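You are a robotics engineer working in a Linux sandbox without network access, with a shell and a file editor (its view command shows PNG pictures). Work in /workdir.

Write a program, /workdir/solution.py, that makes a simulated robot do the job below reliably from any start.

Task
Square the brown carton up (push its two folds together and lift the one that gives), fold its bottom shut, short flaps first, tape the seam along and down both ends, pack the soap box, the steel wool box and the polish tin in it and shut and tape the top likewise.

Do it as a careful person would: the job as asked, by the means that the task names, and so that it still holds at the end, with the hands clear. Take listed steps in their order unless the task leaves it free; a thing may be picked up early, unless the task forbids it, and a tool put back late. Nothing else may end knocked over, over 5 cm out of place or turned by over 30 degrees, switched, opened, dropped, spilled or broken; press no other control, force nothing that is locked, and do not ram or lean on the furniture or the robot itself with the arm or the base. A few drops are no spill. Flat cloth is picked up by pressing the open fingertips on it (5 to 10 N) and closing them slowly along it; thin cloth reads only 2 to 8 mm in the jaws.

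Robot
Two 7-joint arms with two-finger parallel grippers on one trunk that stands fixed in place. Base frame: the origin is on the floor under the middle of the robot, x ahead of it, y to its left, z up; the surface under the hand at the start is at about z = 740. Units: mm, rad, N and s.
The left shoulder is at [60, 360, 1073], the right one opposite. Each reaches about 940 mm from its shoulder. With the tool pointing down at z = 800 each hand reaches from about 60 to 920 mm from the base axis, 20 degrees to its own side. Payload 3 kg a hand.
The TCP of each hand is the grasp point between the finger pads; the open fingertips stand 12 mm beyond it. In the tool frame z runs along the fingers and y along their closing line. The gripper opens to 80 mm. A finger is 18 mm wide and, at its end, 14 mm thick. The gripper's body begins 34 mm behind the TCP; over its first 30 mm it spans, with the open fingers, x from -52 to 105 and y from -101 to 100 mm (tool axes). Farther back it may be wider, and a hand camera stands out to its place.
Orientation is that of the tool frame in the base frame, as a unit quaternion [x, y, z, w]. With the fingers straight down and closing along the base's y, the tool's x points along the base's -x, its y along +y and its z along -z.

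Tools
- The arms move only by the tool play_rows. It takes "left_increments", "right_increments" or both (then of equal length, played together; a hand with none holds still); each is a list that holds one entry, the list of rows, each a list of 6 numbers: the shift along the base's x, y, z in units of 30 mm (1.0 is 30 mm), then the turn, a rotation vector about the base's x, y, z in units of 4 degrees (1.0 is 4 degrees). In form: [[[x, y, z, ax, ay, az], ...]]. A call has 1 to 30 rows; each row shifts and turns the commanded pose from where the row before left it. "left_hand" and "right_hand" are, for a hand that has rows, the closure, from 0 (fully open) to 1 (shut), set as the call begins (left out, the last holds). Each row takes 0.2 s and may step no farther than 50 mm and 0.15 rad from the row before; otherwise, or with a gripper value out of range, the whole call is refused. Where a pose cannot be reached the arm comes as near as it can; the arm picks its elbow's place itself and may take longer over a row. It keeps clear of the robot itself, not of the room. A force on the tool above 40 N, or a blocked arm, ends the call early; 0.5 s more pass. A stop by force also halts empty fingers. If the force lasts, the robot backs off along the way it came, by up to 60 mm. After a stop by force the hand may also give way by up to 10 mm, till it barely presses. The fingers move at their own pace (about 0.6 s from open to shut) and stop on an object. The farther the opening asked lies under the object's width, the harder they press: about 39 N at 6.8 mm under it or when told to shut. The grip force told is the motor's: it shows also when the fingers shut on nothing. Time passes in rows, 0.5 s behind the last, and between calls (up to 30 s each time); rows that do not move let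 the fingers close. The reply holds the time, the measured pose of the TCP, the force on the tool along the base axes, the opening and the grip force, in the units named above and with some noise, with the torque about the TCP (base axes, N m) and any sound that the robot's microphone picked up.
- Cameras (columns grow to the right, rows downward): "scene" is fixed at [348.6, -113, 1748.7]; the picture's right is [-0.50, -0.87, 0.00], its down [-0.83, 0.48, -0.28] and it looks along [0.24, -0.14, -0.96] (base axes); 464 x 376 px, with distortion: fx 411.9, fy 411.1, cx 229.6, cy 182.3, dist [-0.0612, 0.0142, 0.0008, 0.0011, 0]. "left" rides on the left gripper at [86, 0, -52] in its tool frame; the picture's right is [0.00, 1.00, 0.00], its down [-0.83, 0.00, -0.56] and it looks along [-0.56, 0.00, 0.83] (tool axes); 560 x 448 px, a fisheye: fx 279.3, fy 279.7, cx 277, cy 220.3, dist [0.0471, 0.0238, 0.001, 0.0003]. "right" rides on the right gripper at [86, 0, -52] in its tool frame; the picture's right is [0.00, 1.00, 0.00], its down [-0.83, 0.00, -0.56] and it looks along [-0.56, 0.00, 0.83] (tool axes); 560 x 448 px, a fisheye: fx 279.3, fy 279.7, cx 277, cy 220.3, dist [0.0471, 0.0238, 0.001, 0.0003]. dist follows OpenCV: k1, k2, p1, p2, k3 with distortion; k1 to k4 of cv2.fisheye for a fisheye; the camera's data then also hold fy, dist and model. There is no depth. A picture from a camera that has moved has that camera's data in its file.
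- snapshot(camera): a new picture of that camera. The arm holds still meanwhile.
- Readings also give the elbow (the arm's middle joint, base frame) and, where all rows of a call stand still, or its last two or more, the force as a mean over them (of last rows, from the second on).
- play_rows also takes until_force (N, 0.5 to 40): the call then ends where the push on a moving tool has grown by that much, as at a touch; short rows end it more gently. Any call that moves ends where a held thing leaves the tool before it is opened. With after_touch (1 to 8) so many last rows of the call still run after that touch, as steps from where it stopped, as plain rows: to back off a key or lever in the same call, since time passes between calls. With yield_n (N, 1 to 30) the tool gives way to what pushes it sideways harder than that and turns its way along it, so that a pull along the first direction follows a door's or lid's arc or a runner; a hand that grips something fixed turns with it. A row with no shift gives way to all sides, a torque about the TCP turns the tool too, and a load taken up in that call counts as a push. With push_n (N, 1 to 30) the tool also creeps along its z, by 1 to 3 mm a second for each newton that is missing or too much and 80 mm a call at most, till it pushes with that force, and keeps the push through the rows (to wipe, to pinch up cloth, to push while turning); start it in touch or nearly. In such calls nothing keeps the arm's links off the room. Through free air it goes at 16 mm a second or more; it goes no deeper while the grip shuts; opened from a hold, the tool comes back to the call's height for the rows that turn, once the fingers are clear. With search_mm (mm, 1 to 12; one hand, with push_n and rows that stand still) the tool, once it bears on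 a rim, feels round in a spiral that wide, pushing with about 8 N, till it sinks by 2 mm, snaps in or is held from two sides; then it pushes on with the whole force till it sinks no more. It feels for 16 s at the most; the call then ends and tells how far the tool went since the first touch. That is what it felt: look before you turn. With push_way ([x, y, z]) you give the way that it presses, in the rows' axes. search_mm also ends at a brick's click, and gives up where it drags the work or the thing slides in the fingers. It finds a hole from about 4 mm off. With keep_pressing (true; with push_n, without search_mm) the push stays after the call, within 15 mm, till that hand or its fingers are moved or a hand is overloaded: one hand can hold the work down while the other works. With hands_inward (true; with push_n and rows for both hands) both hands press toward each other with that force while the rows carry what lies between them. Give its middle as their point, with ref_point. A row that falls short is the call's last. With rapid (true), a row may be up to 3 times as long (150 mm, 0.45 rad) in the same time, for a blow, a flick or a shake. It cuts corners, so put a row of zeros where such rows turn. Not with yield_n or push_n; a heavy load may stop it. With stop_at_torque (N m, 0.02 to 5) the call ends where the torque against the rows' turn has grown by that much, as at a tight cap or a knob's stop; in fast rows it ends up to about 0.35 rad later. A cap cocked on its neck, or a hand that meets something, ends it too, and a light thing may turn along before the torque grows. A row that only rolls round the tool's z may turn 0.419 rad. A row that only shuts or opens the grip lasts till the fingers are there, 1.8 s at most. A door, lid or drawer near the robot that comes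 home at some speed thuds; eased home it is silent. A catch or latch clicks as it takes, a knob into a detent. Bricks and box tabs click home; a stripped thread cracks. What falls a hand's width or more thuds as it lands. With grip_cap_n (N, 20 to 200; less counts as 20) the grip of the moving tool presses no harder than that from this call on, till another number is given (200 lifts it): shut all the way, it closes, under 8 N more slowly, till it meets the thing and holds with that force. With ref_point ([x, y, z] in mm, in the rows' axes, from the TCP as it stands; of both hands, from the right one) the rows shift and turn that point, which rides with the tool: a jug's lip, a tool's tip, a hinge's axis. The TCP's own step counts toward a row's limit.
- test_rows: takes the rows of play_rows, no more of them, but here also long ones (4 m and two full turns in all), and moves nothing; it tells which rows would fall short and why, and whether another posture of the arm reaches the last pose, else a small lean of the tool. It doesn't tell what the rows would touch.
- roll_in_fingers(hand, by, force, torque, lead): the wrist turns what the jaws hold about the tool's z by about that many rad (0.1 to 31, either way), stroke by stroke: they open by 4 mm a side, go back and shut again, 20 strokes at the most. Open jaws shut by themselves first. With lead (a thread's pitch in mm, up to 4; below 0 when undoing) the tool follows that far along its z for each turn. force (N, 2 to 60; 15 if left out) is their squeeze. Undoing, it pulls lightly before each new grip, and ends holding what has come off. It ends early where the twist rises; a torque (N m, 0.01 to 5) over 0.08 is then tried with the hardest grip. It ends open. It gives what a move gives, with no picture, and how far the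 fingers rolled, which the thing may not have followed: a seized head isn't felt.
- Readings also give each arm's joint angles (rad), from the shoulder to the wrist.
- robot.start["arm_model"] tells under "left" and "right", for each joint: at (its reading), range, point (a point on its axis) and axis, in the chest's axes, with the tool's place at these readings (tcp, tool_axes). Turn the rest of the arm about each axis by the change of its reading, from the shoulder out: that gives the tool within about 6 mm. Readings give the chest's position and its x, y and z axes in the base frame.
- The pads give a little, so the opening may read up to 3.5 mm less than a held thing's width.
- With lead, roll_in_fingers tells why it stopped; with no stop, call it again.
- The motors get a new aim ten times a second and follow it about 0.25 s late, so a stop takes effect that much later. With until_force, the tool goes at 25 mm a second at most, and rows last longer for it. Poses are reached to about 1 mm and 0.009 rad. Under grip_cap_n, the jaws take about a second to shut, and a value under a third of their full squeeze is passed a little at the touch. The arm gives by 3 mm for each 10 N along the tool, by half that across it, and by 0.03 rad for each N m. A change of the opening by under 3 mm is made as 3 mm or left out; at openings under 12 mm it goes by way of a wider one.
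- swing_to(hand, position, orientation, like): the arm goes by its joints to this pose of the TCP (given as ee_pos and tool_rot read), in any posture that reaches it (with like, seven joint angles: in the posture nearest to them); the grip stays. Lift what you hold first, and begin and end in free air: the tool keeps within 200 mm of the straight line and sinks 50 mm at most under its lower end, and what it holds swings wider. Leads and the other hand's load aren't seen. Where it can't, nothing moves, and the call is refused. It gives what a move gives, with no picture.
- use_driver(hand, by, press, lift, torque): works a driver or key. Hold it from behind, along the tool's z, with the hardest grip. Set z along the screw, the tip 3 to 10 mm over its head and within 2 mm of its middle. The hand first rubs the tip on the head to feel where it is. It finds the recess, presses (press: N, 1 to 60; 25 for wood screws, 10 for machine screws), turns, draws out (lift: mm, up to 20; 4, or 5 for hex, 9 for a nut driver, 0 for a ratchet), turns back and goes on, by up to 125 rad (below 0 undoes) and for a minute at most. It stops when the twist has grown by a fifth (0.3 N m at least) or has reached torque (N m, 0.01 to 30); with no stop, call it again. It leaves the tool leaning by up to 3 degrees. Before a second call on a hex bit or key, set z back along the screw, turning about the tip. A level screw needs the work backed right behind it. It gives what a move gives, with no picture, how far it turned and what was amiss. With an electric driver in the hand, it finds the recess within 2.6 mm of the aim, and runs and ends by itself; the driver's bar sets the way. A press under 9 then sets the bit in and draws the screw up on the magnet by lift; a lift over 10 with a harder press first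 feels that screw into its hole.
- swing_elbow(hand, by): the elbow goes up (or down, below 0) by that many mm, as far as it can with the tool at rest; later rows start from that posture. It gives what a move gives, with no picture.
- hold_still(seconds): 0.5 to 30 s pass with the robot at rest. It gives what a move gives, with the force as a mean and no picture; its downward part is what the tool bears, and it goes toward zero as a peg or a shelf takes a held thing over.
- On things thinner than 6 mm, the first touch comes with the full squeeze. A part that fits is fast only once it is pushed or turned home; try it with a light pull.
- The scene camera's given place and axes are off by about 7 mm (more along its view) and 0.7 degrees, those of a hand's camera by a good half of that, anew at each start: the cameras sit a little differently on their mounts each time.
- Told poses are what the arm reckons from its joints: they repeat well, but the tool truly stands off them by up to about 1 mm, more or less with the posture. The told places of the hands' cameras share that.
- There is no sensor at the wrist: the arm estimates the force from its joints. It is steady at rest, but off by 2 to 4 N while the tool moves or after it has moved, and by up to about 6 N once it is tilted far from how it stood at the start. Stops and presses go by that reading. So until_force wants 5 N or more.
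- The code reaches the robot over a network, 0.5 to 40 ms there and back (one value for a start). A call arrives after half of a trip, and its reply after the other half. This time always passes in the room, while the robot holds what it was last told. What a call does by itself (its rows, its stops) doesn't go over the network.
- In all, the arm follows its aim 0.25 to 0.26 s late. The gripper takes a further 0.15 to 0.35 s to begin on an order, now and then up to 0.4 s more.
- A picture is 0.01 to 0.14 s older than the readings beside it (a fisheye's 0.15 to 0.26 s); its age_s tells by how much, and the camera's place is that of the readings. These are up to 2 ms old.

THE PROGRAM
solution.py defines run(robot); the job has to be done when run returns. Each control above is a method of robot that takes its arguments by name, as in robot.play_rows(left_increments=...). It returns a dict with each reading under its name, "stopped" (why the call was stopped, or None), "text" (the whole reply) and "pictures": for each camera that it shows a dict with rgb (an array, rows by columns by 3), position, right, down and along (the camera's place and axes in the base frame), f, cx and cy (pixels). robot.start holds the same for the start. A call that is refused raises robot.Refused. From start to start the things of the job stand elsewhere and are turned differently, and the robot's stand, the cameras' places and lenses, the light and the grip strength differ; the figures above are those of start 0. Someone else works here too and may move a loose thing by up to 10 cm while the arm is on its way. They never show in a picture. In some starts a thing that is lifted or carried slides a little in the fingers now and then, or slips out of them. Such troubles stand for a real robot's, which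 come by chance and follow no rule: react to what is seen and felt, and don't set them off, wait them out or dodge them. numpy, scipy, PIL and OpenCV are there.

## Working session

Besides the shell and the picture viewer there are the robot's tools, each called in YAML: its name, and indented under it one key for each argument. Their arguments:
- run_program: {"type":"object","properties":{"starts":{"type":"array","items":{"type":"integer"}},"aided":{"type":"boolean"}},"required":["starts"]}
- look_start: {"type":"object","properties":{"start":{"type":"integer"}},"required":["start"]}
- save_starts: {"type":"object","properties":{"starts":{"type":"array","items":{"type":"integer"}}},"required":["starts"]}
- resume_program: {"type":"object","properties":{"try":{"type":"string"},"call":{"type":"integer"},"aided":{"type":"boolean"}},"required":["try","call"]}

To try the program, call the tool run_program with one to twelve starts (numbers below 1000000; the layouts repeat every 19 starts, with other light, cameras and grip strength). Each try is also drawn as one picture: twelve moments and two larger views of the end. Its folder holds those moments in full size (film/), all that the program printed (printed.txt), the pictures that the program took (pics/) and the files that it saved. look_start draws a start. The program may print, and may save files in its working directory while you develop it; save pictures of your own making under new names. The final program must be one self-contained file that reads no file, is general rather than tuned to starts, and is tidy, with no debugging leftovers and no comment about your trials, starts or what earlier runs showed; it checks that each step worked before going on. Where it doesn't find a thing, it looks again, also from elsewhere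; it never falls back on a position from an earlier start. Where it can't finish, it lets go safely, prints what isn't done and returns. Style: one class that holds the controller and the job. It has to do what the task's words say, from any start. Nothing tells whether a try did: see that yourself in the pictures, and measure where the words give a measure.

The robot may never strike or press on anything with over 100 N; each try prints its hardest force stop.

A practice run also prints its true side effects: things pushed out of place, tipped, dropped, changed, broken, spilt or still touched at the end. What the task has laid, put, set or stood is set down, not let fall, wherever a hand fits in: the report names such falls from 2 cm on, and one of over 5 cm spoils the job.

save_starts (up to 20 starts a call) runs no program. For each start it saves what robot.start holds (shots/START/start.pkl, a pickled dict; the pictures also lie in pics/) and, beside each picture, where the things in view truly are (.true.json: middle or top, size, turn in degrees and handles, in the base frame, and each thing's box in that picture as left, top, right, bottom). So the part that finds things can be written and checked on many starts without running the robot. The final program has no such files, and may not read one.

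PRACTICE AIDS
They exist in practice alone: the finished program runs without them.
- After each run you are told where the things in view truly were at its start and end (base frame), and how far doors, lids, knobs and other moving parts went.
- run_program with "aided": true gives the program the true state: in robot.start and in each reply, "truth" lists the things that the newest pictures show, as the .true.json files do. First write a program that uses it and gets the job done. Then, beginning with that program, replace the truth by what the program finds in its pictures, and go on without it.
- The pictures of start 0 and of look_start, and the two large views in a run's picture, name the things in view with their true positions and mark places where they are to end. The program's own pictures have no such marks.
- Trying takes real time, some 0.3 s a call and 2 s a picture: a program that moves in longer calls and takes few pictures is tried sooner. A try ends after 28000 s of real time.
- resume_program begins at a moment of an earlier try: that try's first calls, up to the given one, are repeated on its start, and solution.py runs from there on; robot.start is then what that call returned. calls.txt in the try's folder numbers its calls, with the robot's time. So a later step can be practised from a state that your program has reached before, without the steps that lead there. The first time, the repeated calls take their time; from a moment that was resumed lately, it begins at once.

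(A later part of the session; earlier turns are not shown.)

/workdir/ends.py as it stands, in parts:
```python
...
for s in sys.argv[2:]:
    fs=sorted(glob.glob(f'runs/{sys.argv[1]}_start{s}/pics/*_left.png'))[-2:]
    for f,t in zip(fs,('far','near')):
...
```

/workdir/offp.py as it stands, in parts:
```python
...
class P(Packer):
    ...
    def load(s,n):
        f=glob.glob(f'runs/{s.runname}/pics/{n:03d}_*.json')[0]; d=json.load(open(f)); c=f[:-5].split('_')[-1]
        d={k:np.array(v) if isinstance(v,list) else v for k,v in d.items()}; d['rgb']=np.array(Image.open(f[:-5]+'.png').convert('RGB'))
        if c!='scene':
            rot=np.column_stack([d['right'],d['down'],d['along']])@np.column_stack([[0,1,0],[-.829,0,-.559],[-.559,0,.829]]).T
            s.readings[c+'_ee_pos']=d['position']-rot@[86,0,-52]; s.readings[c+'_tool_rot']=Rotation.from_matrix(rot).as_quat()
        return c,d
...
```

View /workdir/v/a.png

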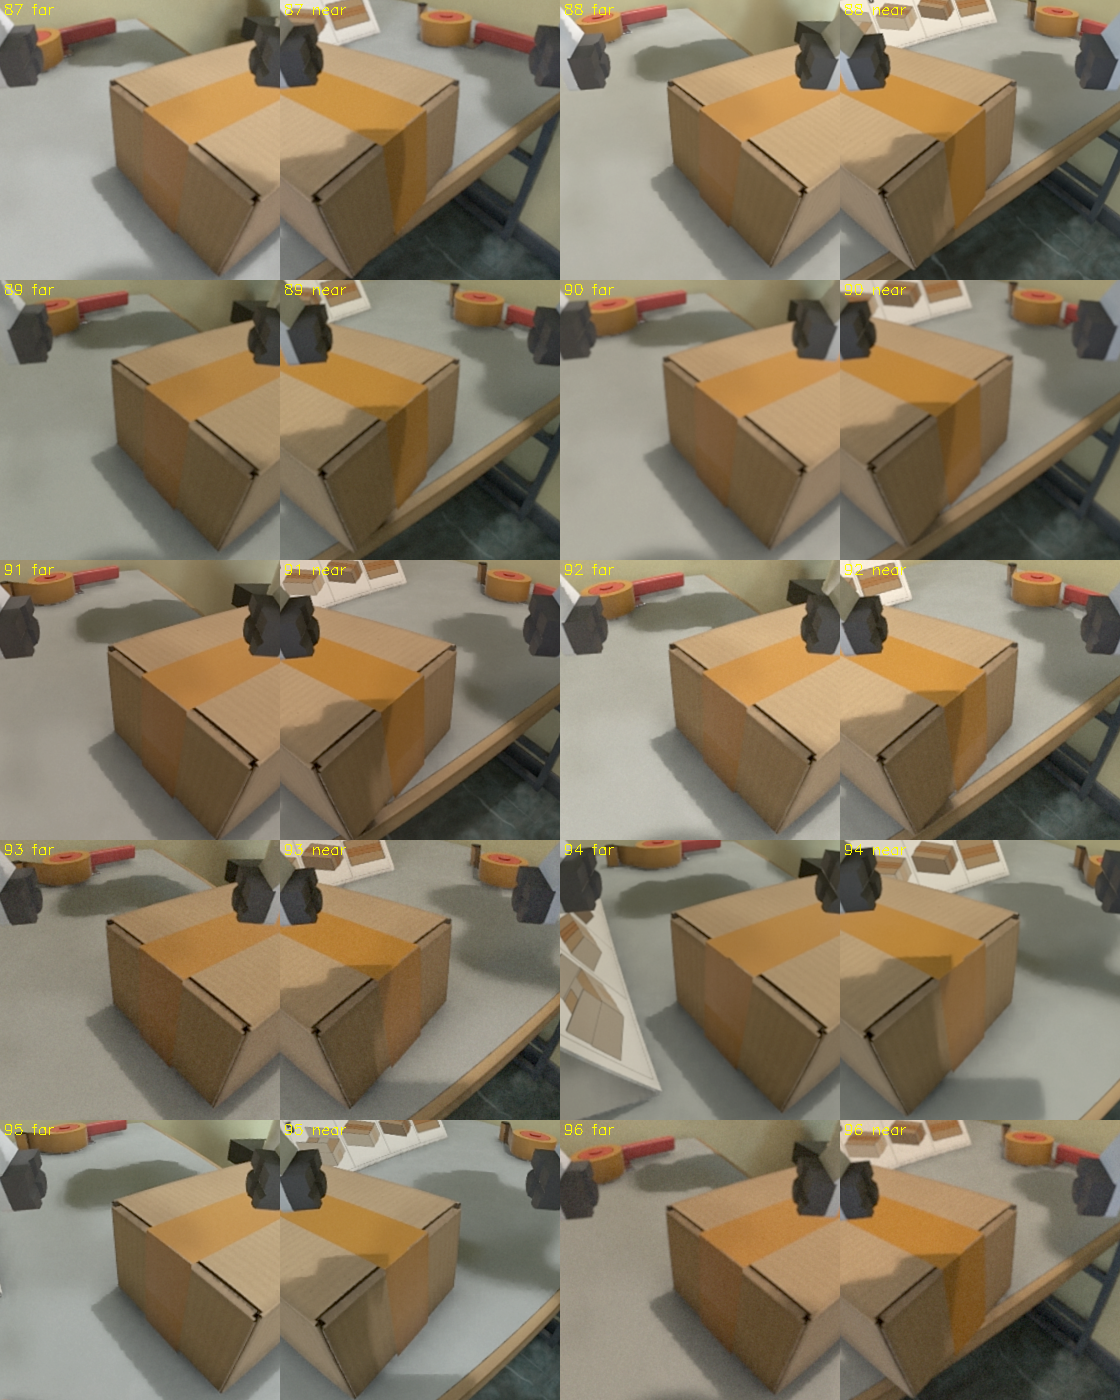

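```bash
cd /workdir && cat > ins.py <<'E'
"""ins.py RUN starts... : the last look into the carton of each try -> v/b.png"""
import sys,glob,json,numpy as np,cv2
L=[]
for s in sys.argv[2:]:
    fs=sorted(glob.glob(f'runs/{sys.argv[1]}_start{s}/pics/*_left.png'))[:-2]
    single=[f for f in fs if not glob.glob(f[:-12]+'%03d_right.png'%(int(f[-12:-9])+1))]
    f=single[-1]
    im=cv2.imread(f)[::-1,::-1][100:380,110:450]
    im=(255*(im/255.)**0.6).astype(np.uint8).copy()
    cv2.putText(im,s+' '+f[-12:-9],(3,14),0,0.5,(0,255,255),1); L.append(im)
while len(L)%4: L.append(L[0]*0)
cv2.imwrite('v/b.png',np.vstack([np.hstack(L[i:i+4]) for i in range(0,len(L),4)]))
E
python3 ins.py 081 87 88 89 90 91 92 93 94 95 96
for x in 87:42 87:190 88:290 89:289 90:30 93:20 94:20 94:257 96:30; do s=${x%:*}; n=${x#*:}; k=$(head -n $n runs/081_start$s/calls.txt | grep -c snapshot); echo "$x k=$k: $(ls runs/081_start$s/pics/*.png | xargs -n1 basename | grep -v ^000 | sed -n $((k-1)),$((k+8))p | sed 's/.png//' | tr '\n' ' ')"; done
```

```text
87:42 k=10: 040_left 043_left 063_left 066_left 079_left 084_right 095_left 096_right 098_left 099_right 
87:190 k=34: 190_right 196_right 238_right 240_right 242_right 244_right 247_right 248_scene 257_right 259_right 
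88:290 k=57: 327_left 329_left 344_left 345_right 347_left 349_left 351_left 366_left 367_right 369_left 
89:289 k=57: 326_left 328_left 342_left 343_right 346_left 348_left 350_left 365_left 366_right 368_left 
90:30 k=8: 026_left 028_left 049_left 051_left 064_left 066_left 079_left 084_right 095_left 096_right 
93:20 k=6: 010_scene 012_left 035_left 036_scene 038_left 040_left 043_left 055_left 058_left 070_left 
94:20 k=6: 010_scene 012_left 035_left 036_scene 038_left 040_left 043_left 056_left 058_left 071_left 
94:257 k=52: 289_left 291_left 308_left 309_right 311_left 313_left 314_scene 316_left 318_left 320_left 
96:30 k=8: 025_left 028_left 048_left 050_left 063_left 065_left 078_left 083_right 094_left 095_right 
```

View /workdir/v/b.png

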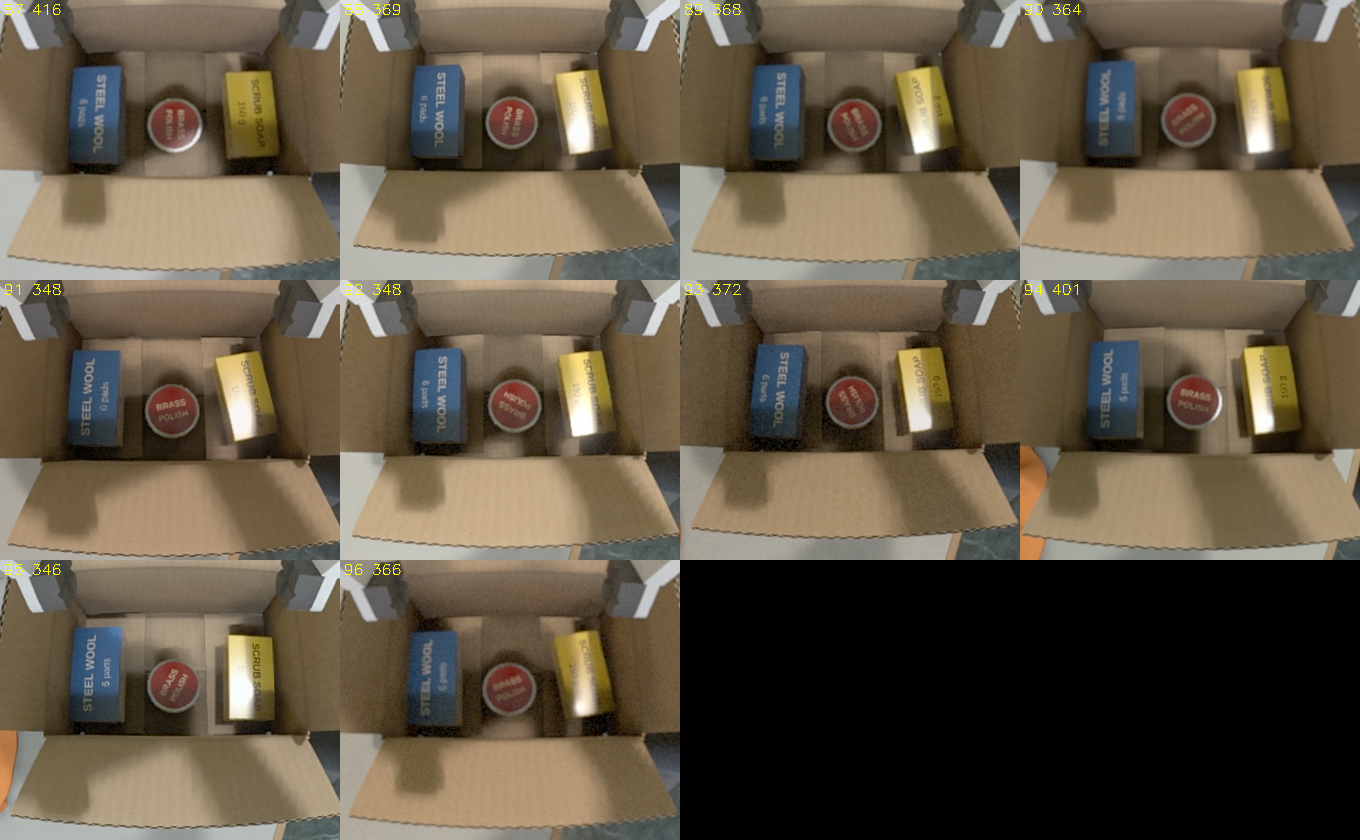

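```bash
cd /workdir && python3 - <<'E'
import glob,json,numpy as np,cv2
ev=[(87,43,63),(88,329,349),(89,328,348),(90,28,49),(96,28,48),(93,12,35),(94,12,35),(94,291,313),(87,196,242)]
L=[]
for s,*ns in ev:
    for n in ns:
        f=glob.glob(f'runs/081_start{s}/pics/{n:03d}_*.png')[0]
        print(s,n,np.round(json.load(open(f[:-4]+'.json'))['position']))
        im=cv2.resize(cv2.imread(f)[::-1,::-1],(336,269),interpolation=cv2.INTER_AREA)
        im=(255*(im/255.)**0.75).astype(np.uint8); cv2.putText(im,f'{s} {n}',(3,14),0,0.5,(0,255,255),1); L.append(im)
while len(L)%4: L.append(L[0]*0)
cv2.imwrite('v/a.png',np.vstack([np.hstack(L[i:i+4]) for i in range(0,len(L),4)]))
E
```

```text
87 43 [648. 224. 905.]
87 63 [633. 226. 902.]
88 329 [470. 389. 931.]
88 349 [469. 388. 931.]
89 328 [414. 399. 931.]
89 348 [414. 402. 931.]
90 28 [642. 122. 904.]
90 49 [642. 131. 902.]
96 28 [511. 216. 911.]
96 48 [519. 222. 908.]
93 12 [507. 242. 900.]
93 35 [ 365.  279. 1142.]
94 12 [535. 201. 903.]
94 35 [ 366.  280. 1142.]
94 291 [627. 360. 933.]
94 313 [ 352.  280. 1142.]
87 196 [ 629. -180. 1229.]
87 242 [ 656. -169. 1163.]
```

View /workdir/v/a.png

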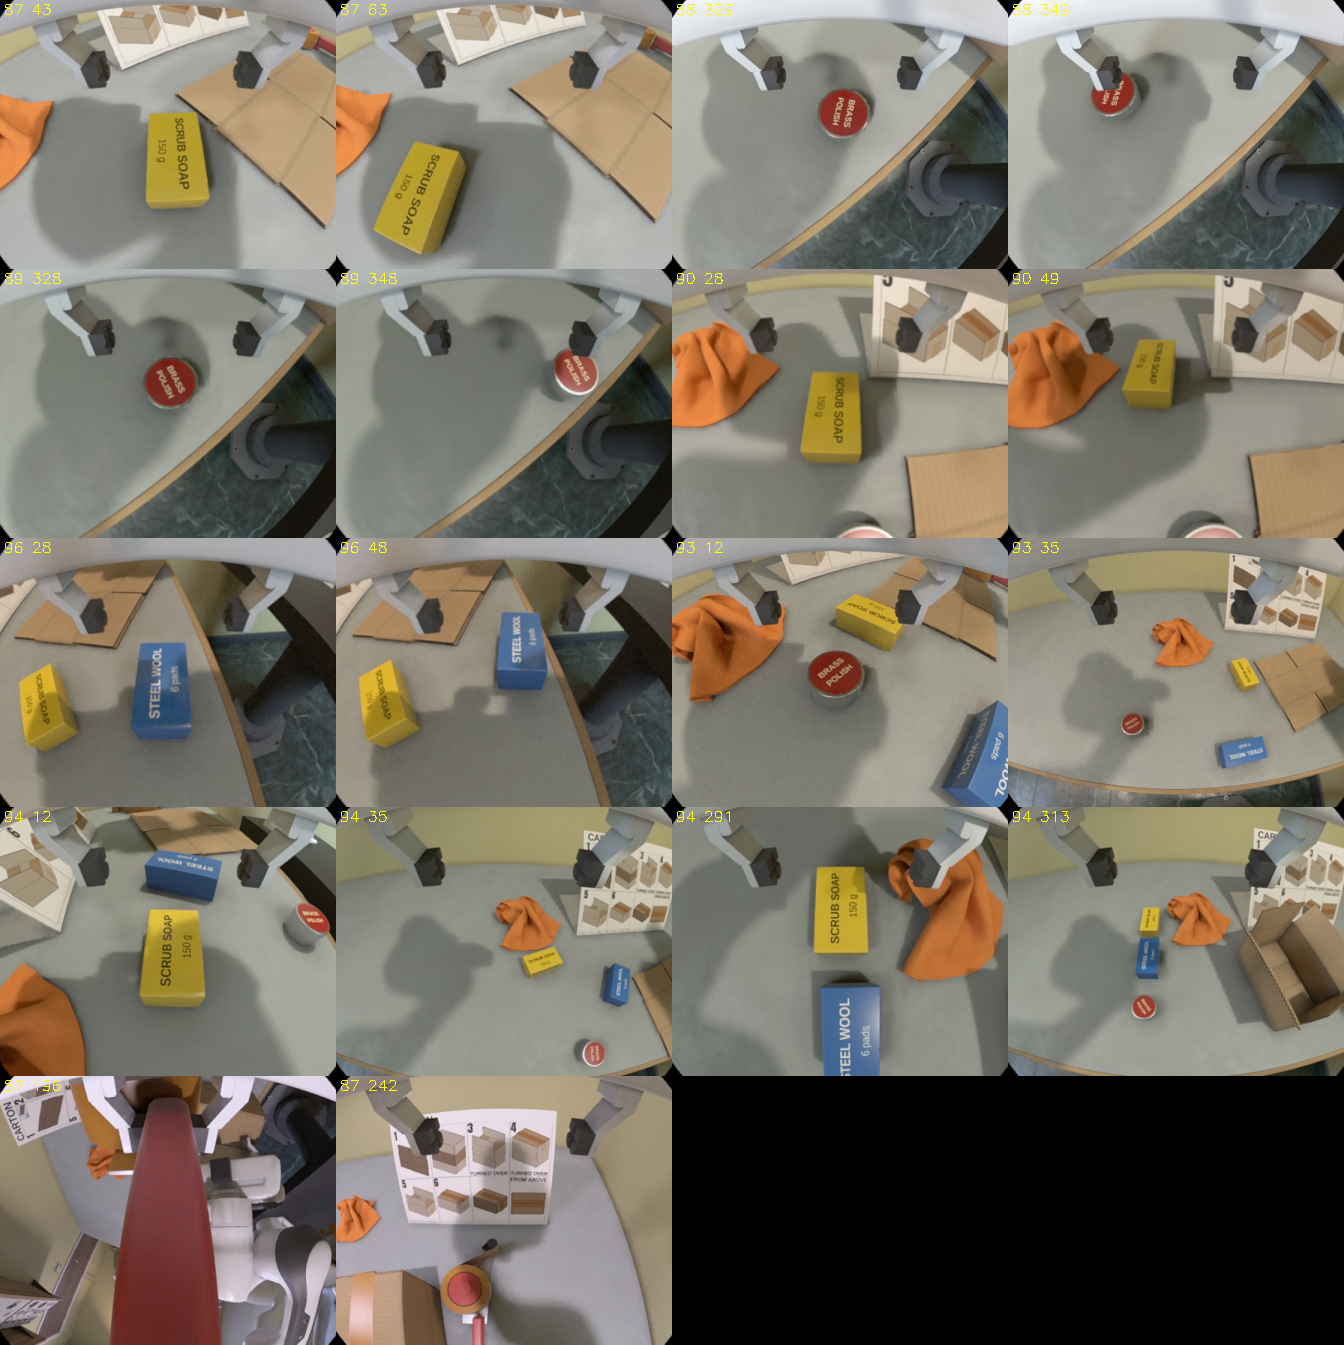

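```bash
cd /workdir
python3 - <<'E'
import ast,re
src=open('solution.py').read(); t=ast.parse(src)
names=set()
for n in ast.walk(t):
    if isinstance(n,(ast.FunctionDef,ast.ClassDef)): names.add(n.name)
    if isinstance(n,ast.Attribute) and isinstance(n.ctx,ast.Store): names.add(n.attr)
    if isinstance(n,ast.alias): names.add(n.asname or n.name)
for n in t.body:
    if isinstance(n,ast.Assign):
        names|={m.id for x in n.targets for m in ast.walk(x) if isinstance(m,ast.Name)}
print('used once:',[n for n in names if len(re.findall(r'\b'+n+r'\b',src))<2])
for f in ast.walk(t):
    if isinstance(f,ast.FunctionDef):
        st={m.id for m in ast.walk(f) if isinstance(m,ast.Name) and isinstance(m.ctx,ast.Store)}|{a.arg for a in f.args.args+f.args.kwonlyargs}
        ld={m.id for m in ast.walk(f) if isinstance(m,ast.Name) and isinstance(m.ctx,ast.Load)}
        if st-ld-{'_','self'}: print(f.name,st-ld-{'_','self'})
E
grep -n "  # [a-zA-Z]" solution.py | sed 's/.*# //'; grep -niE "trial|practice|debug|todo|earlier|start [0-9]" solution.py
```

```text
used once: ['__init__']
sight_gun {'found'}
the share of a bend that a flap keeps
where it is turned upright beside the carton: along, up, slope, across
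beyond the gun there is a wall
behind the low carton the hands need more room
so the hand takes less room behind the low carton
the goods are in the way
The short flaps still stand up a little and would jam the long ones: the right hand holds them down.
in turn, or their edges would butt
near the trunk the hand can't point straight down
the gun may have pushed it
the arm or the grip gives
a weak grip gives way, so the hand levers on till the tape is heard to take
the left hand still holds the carton against the tape's pull
the seam holds even if the gun doesn't get back
```

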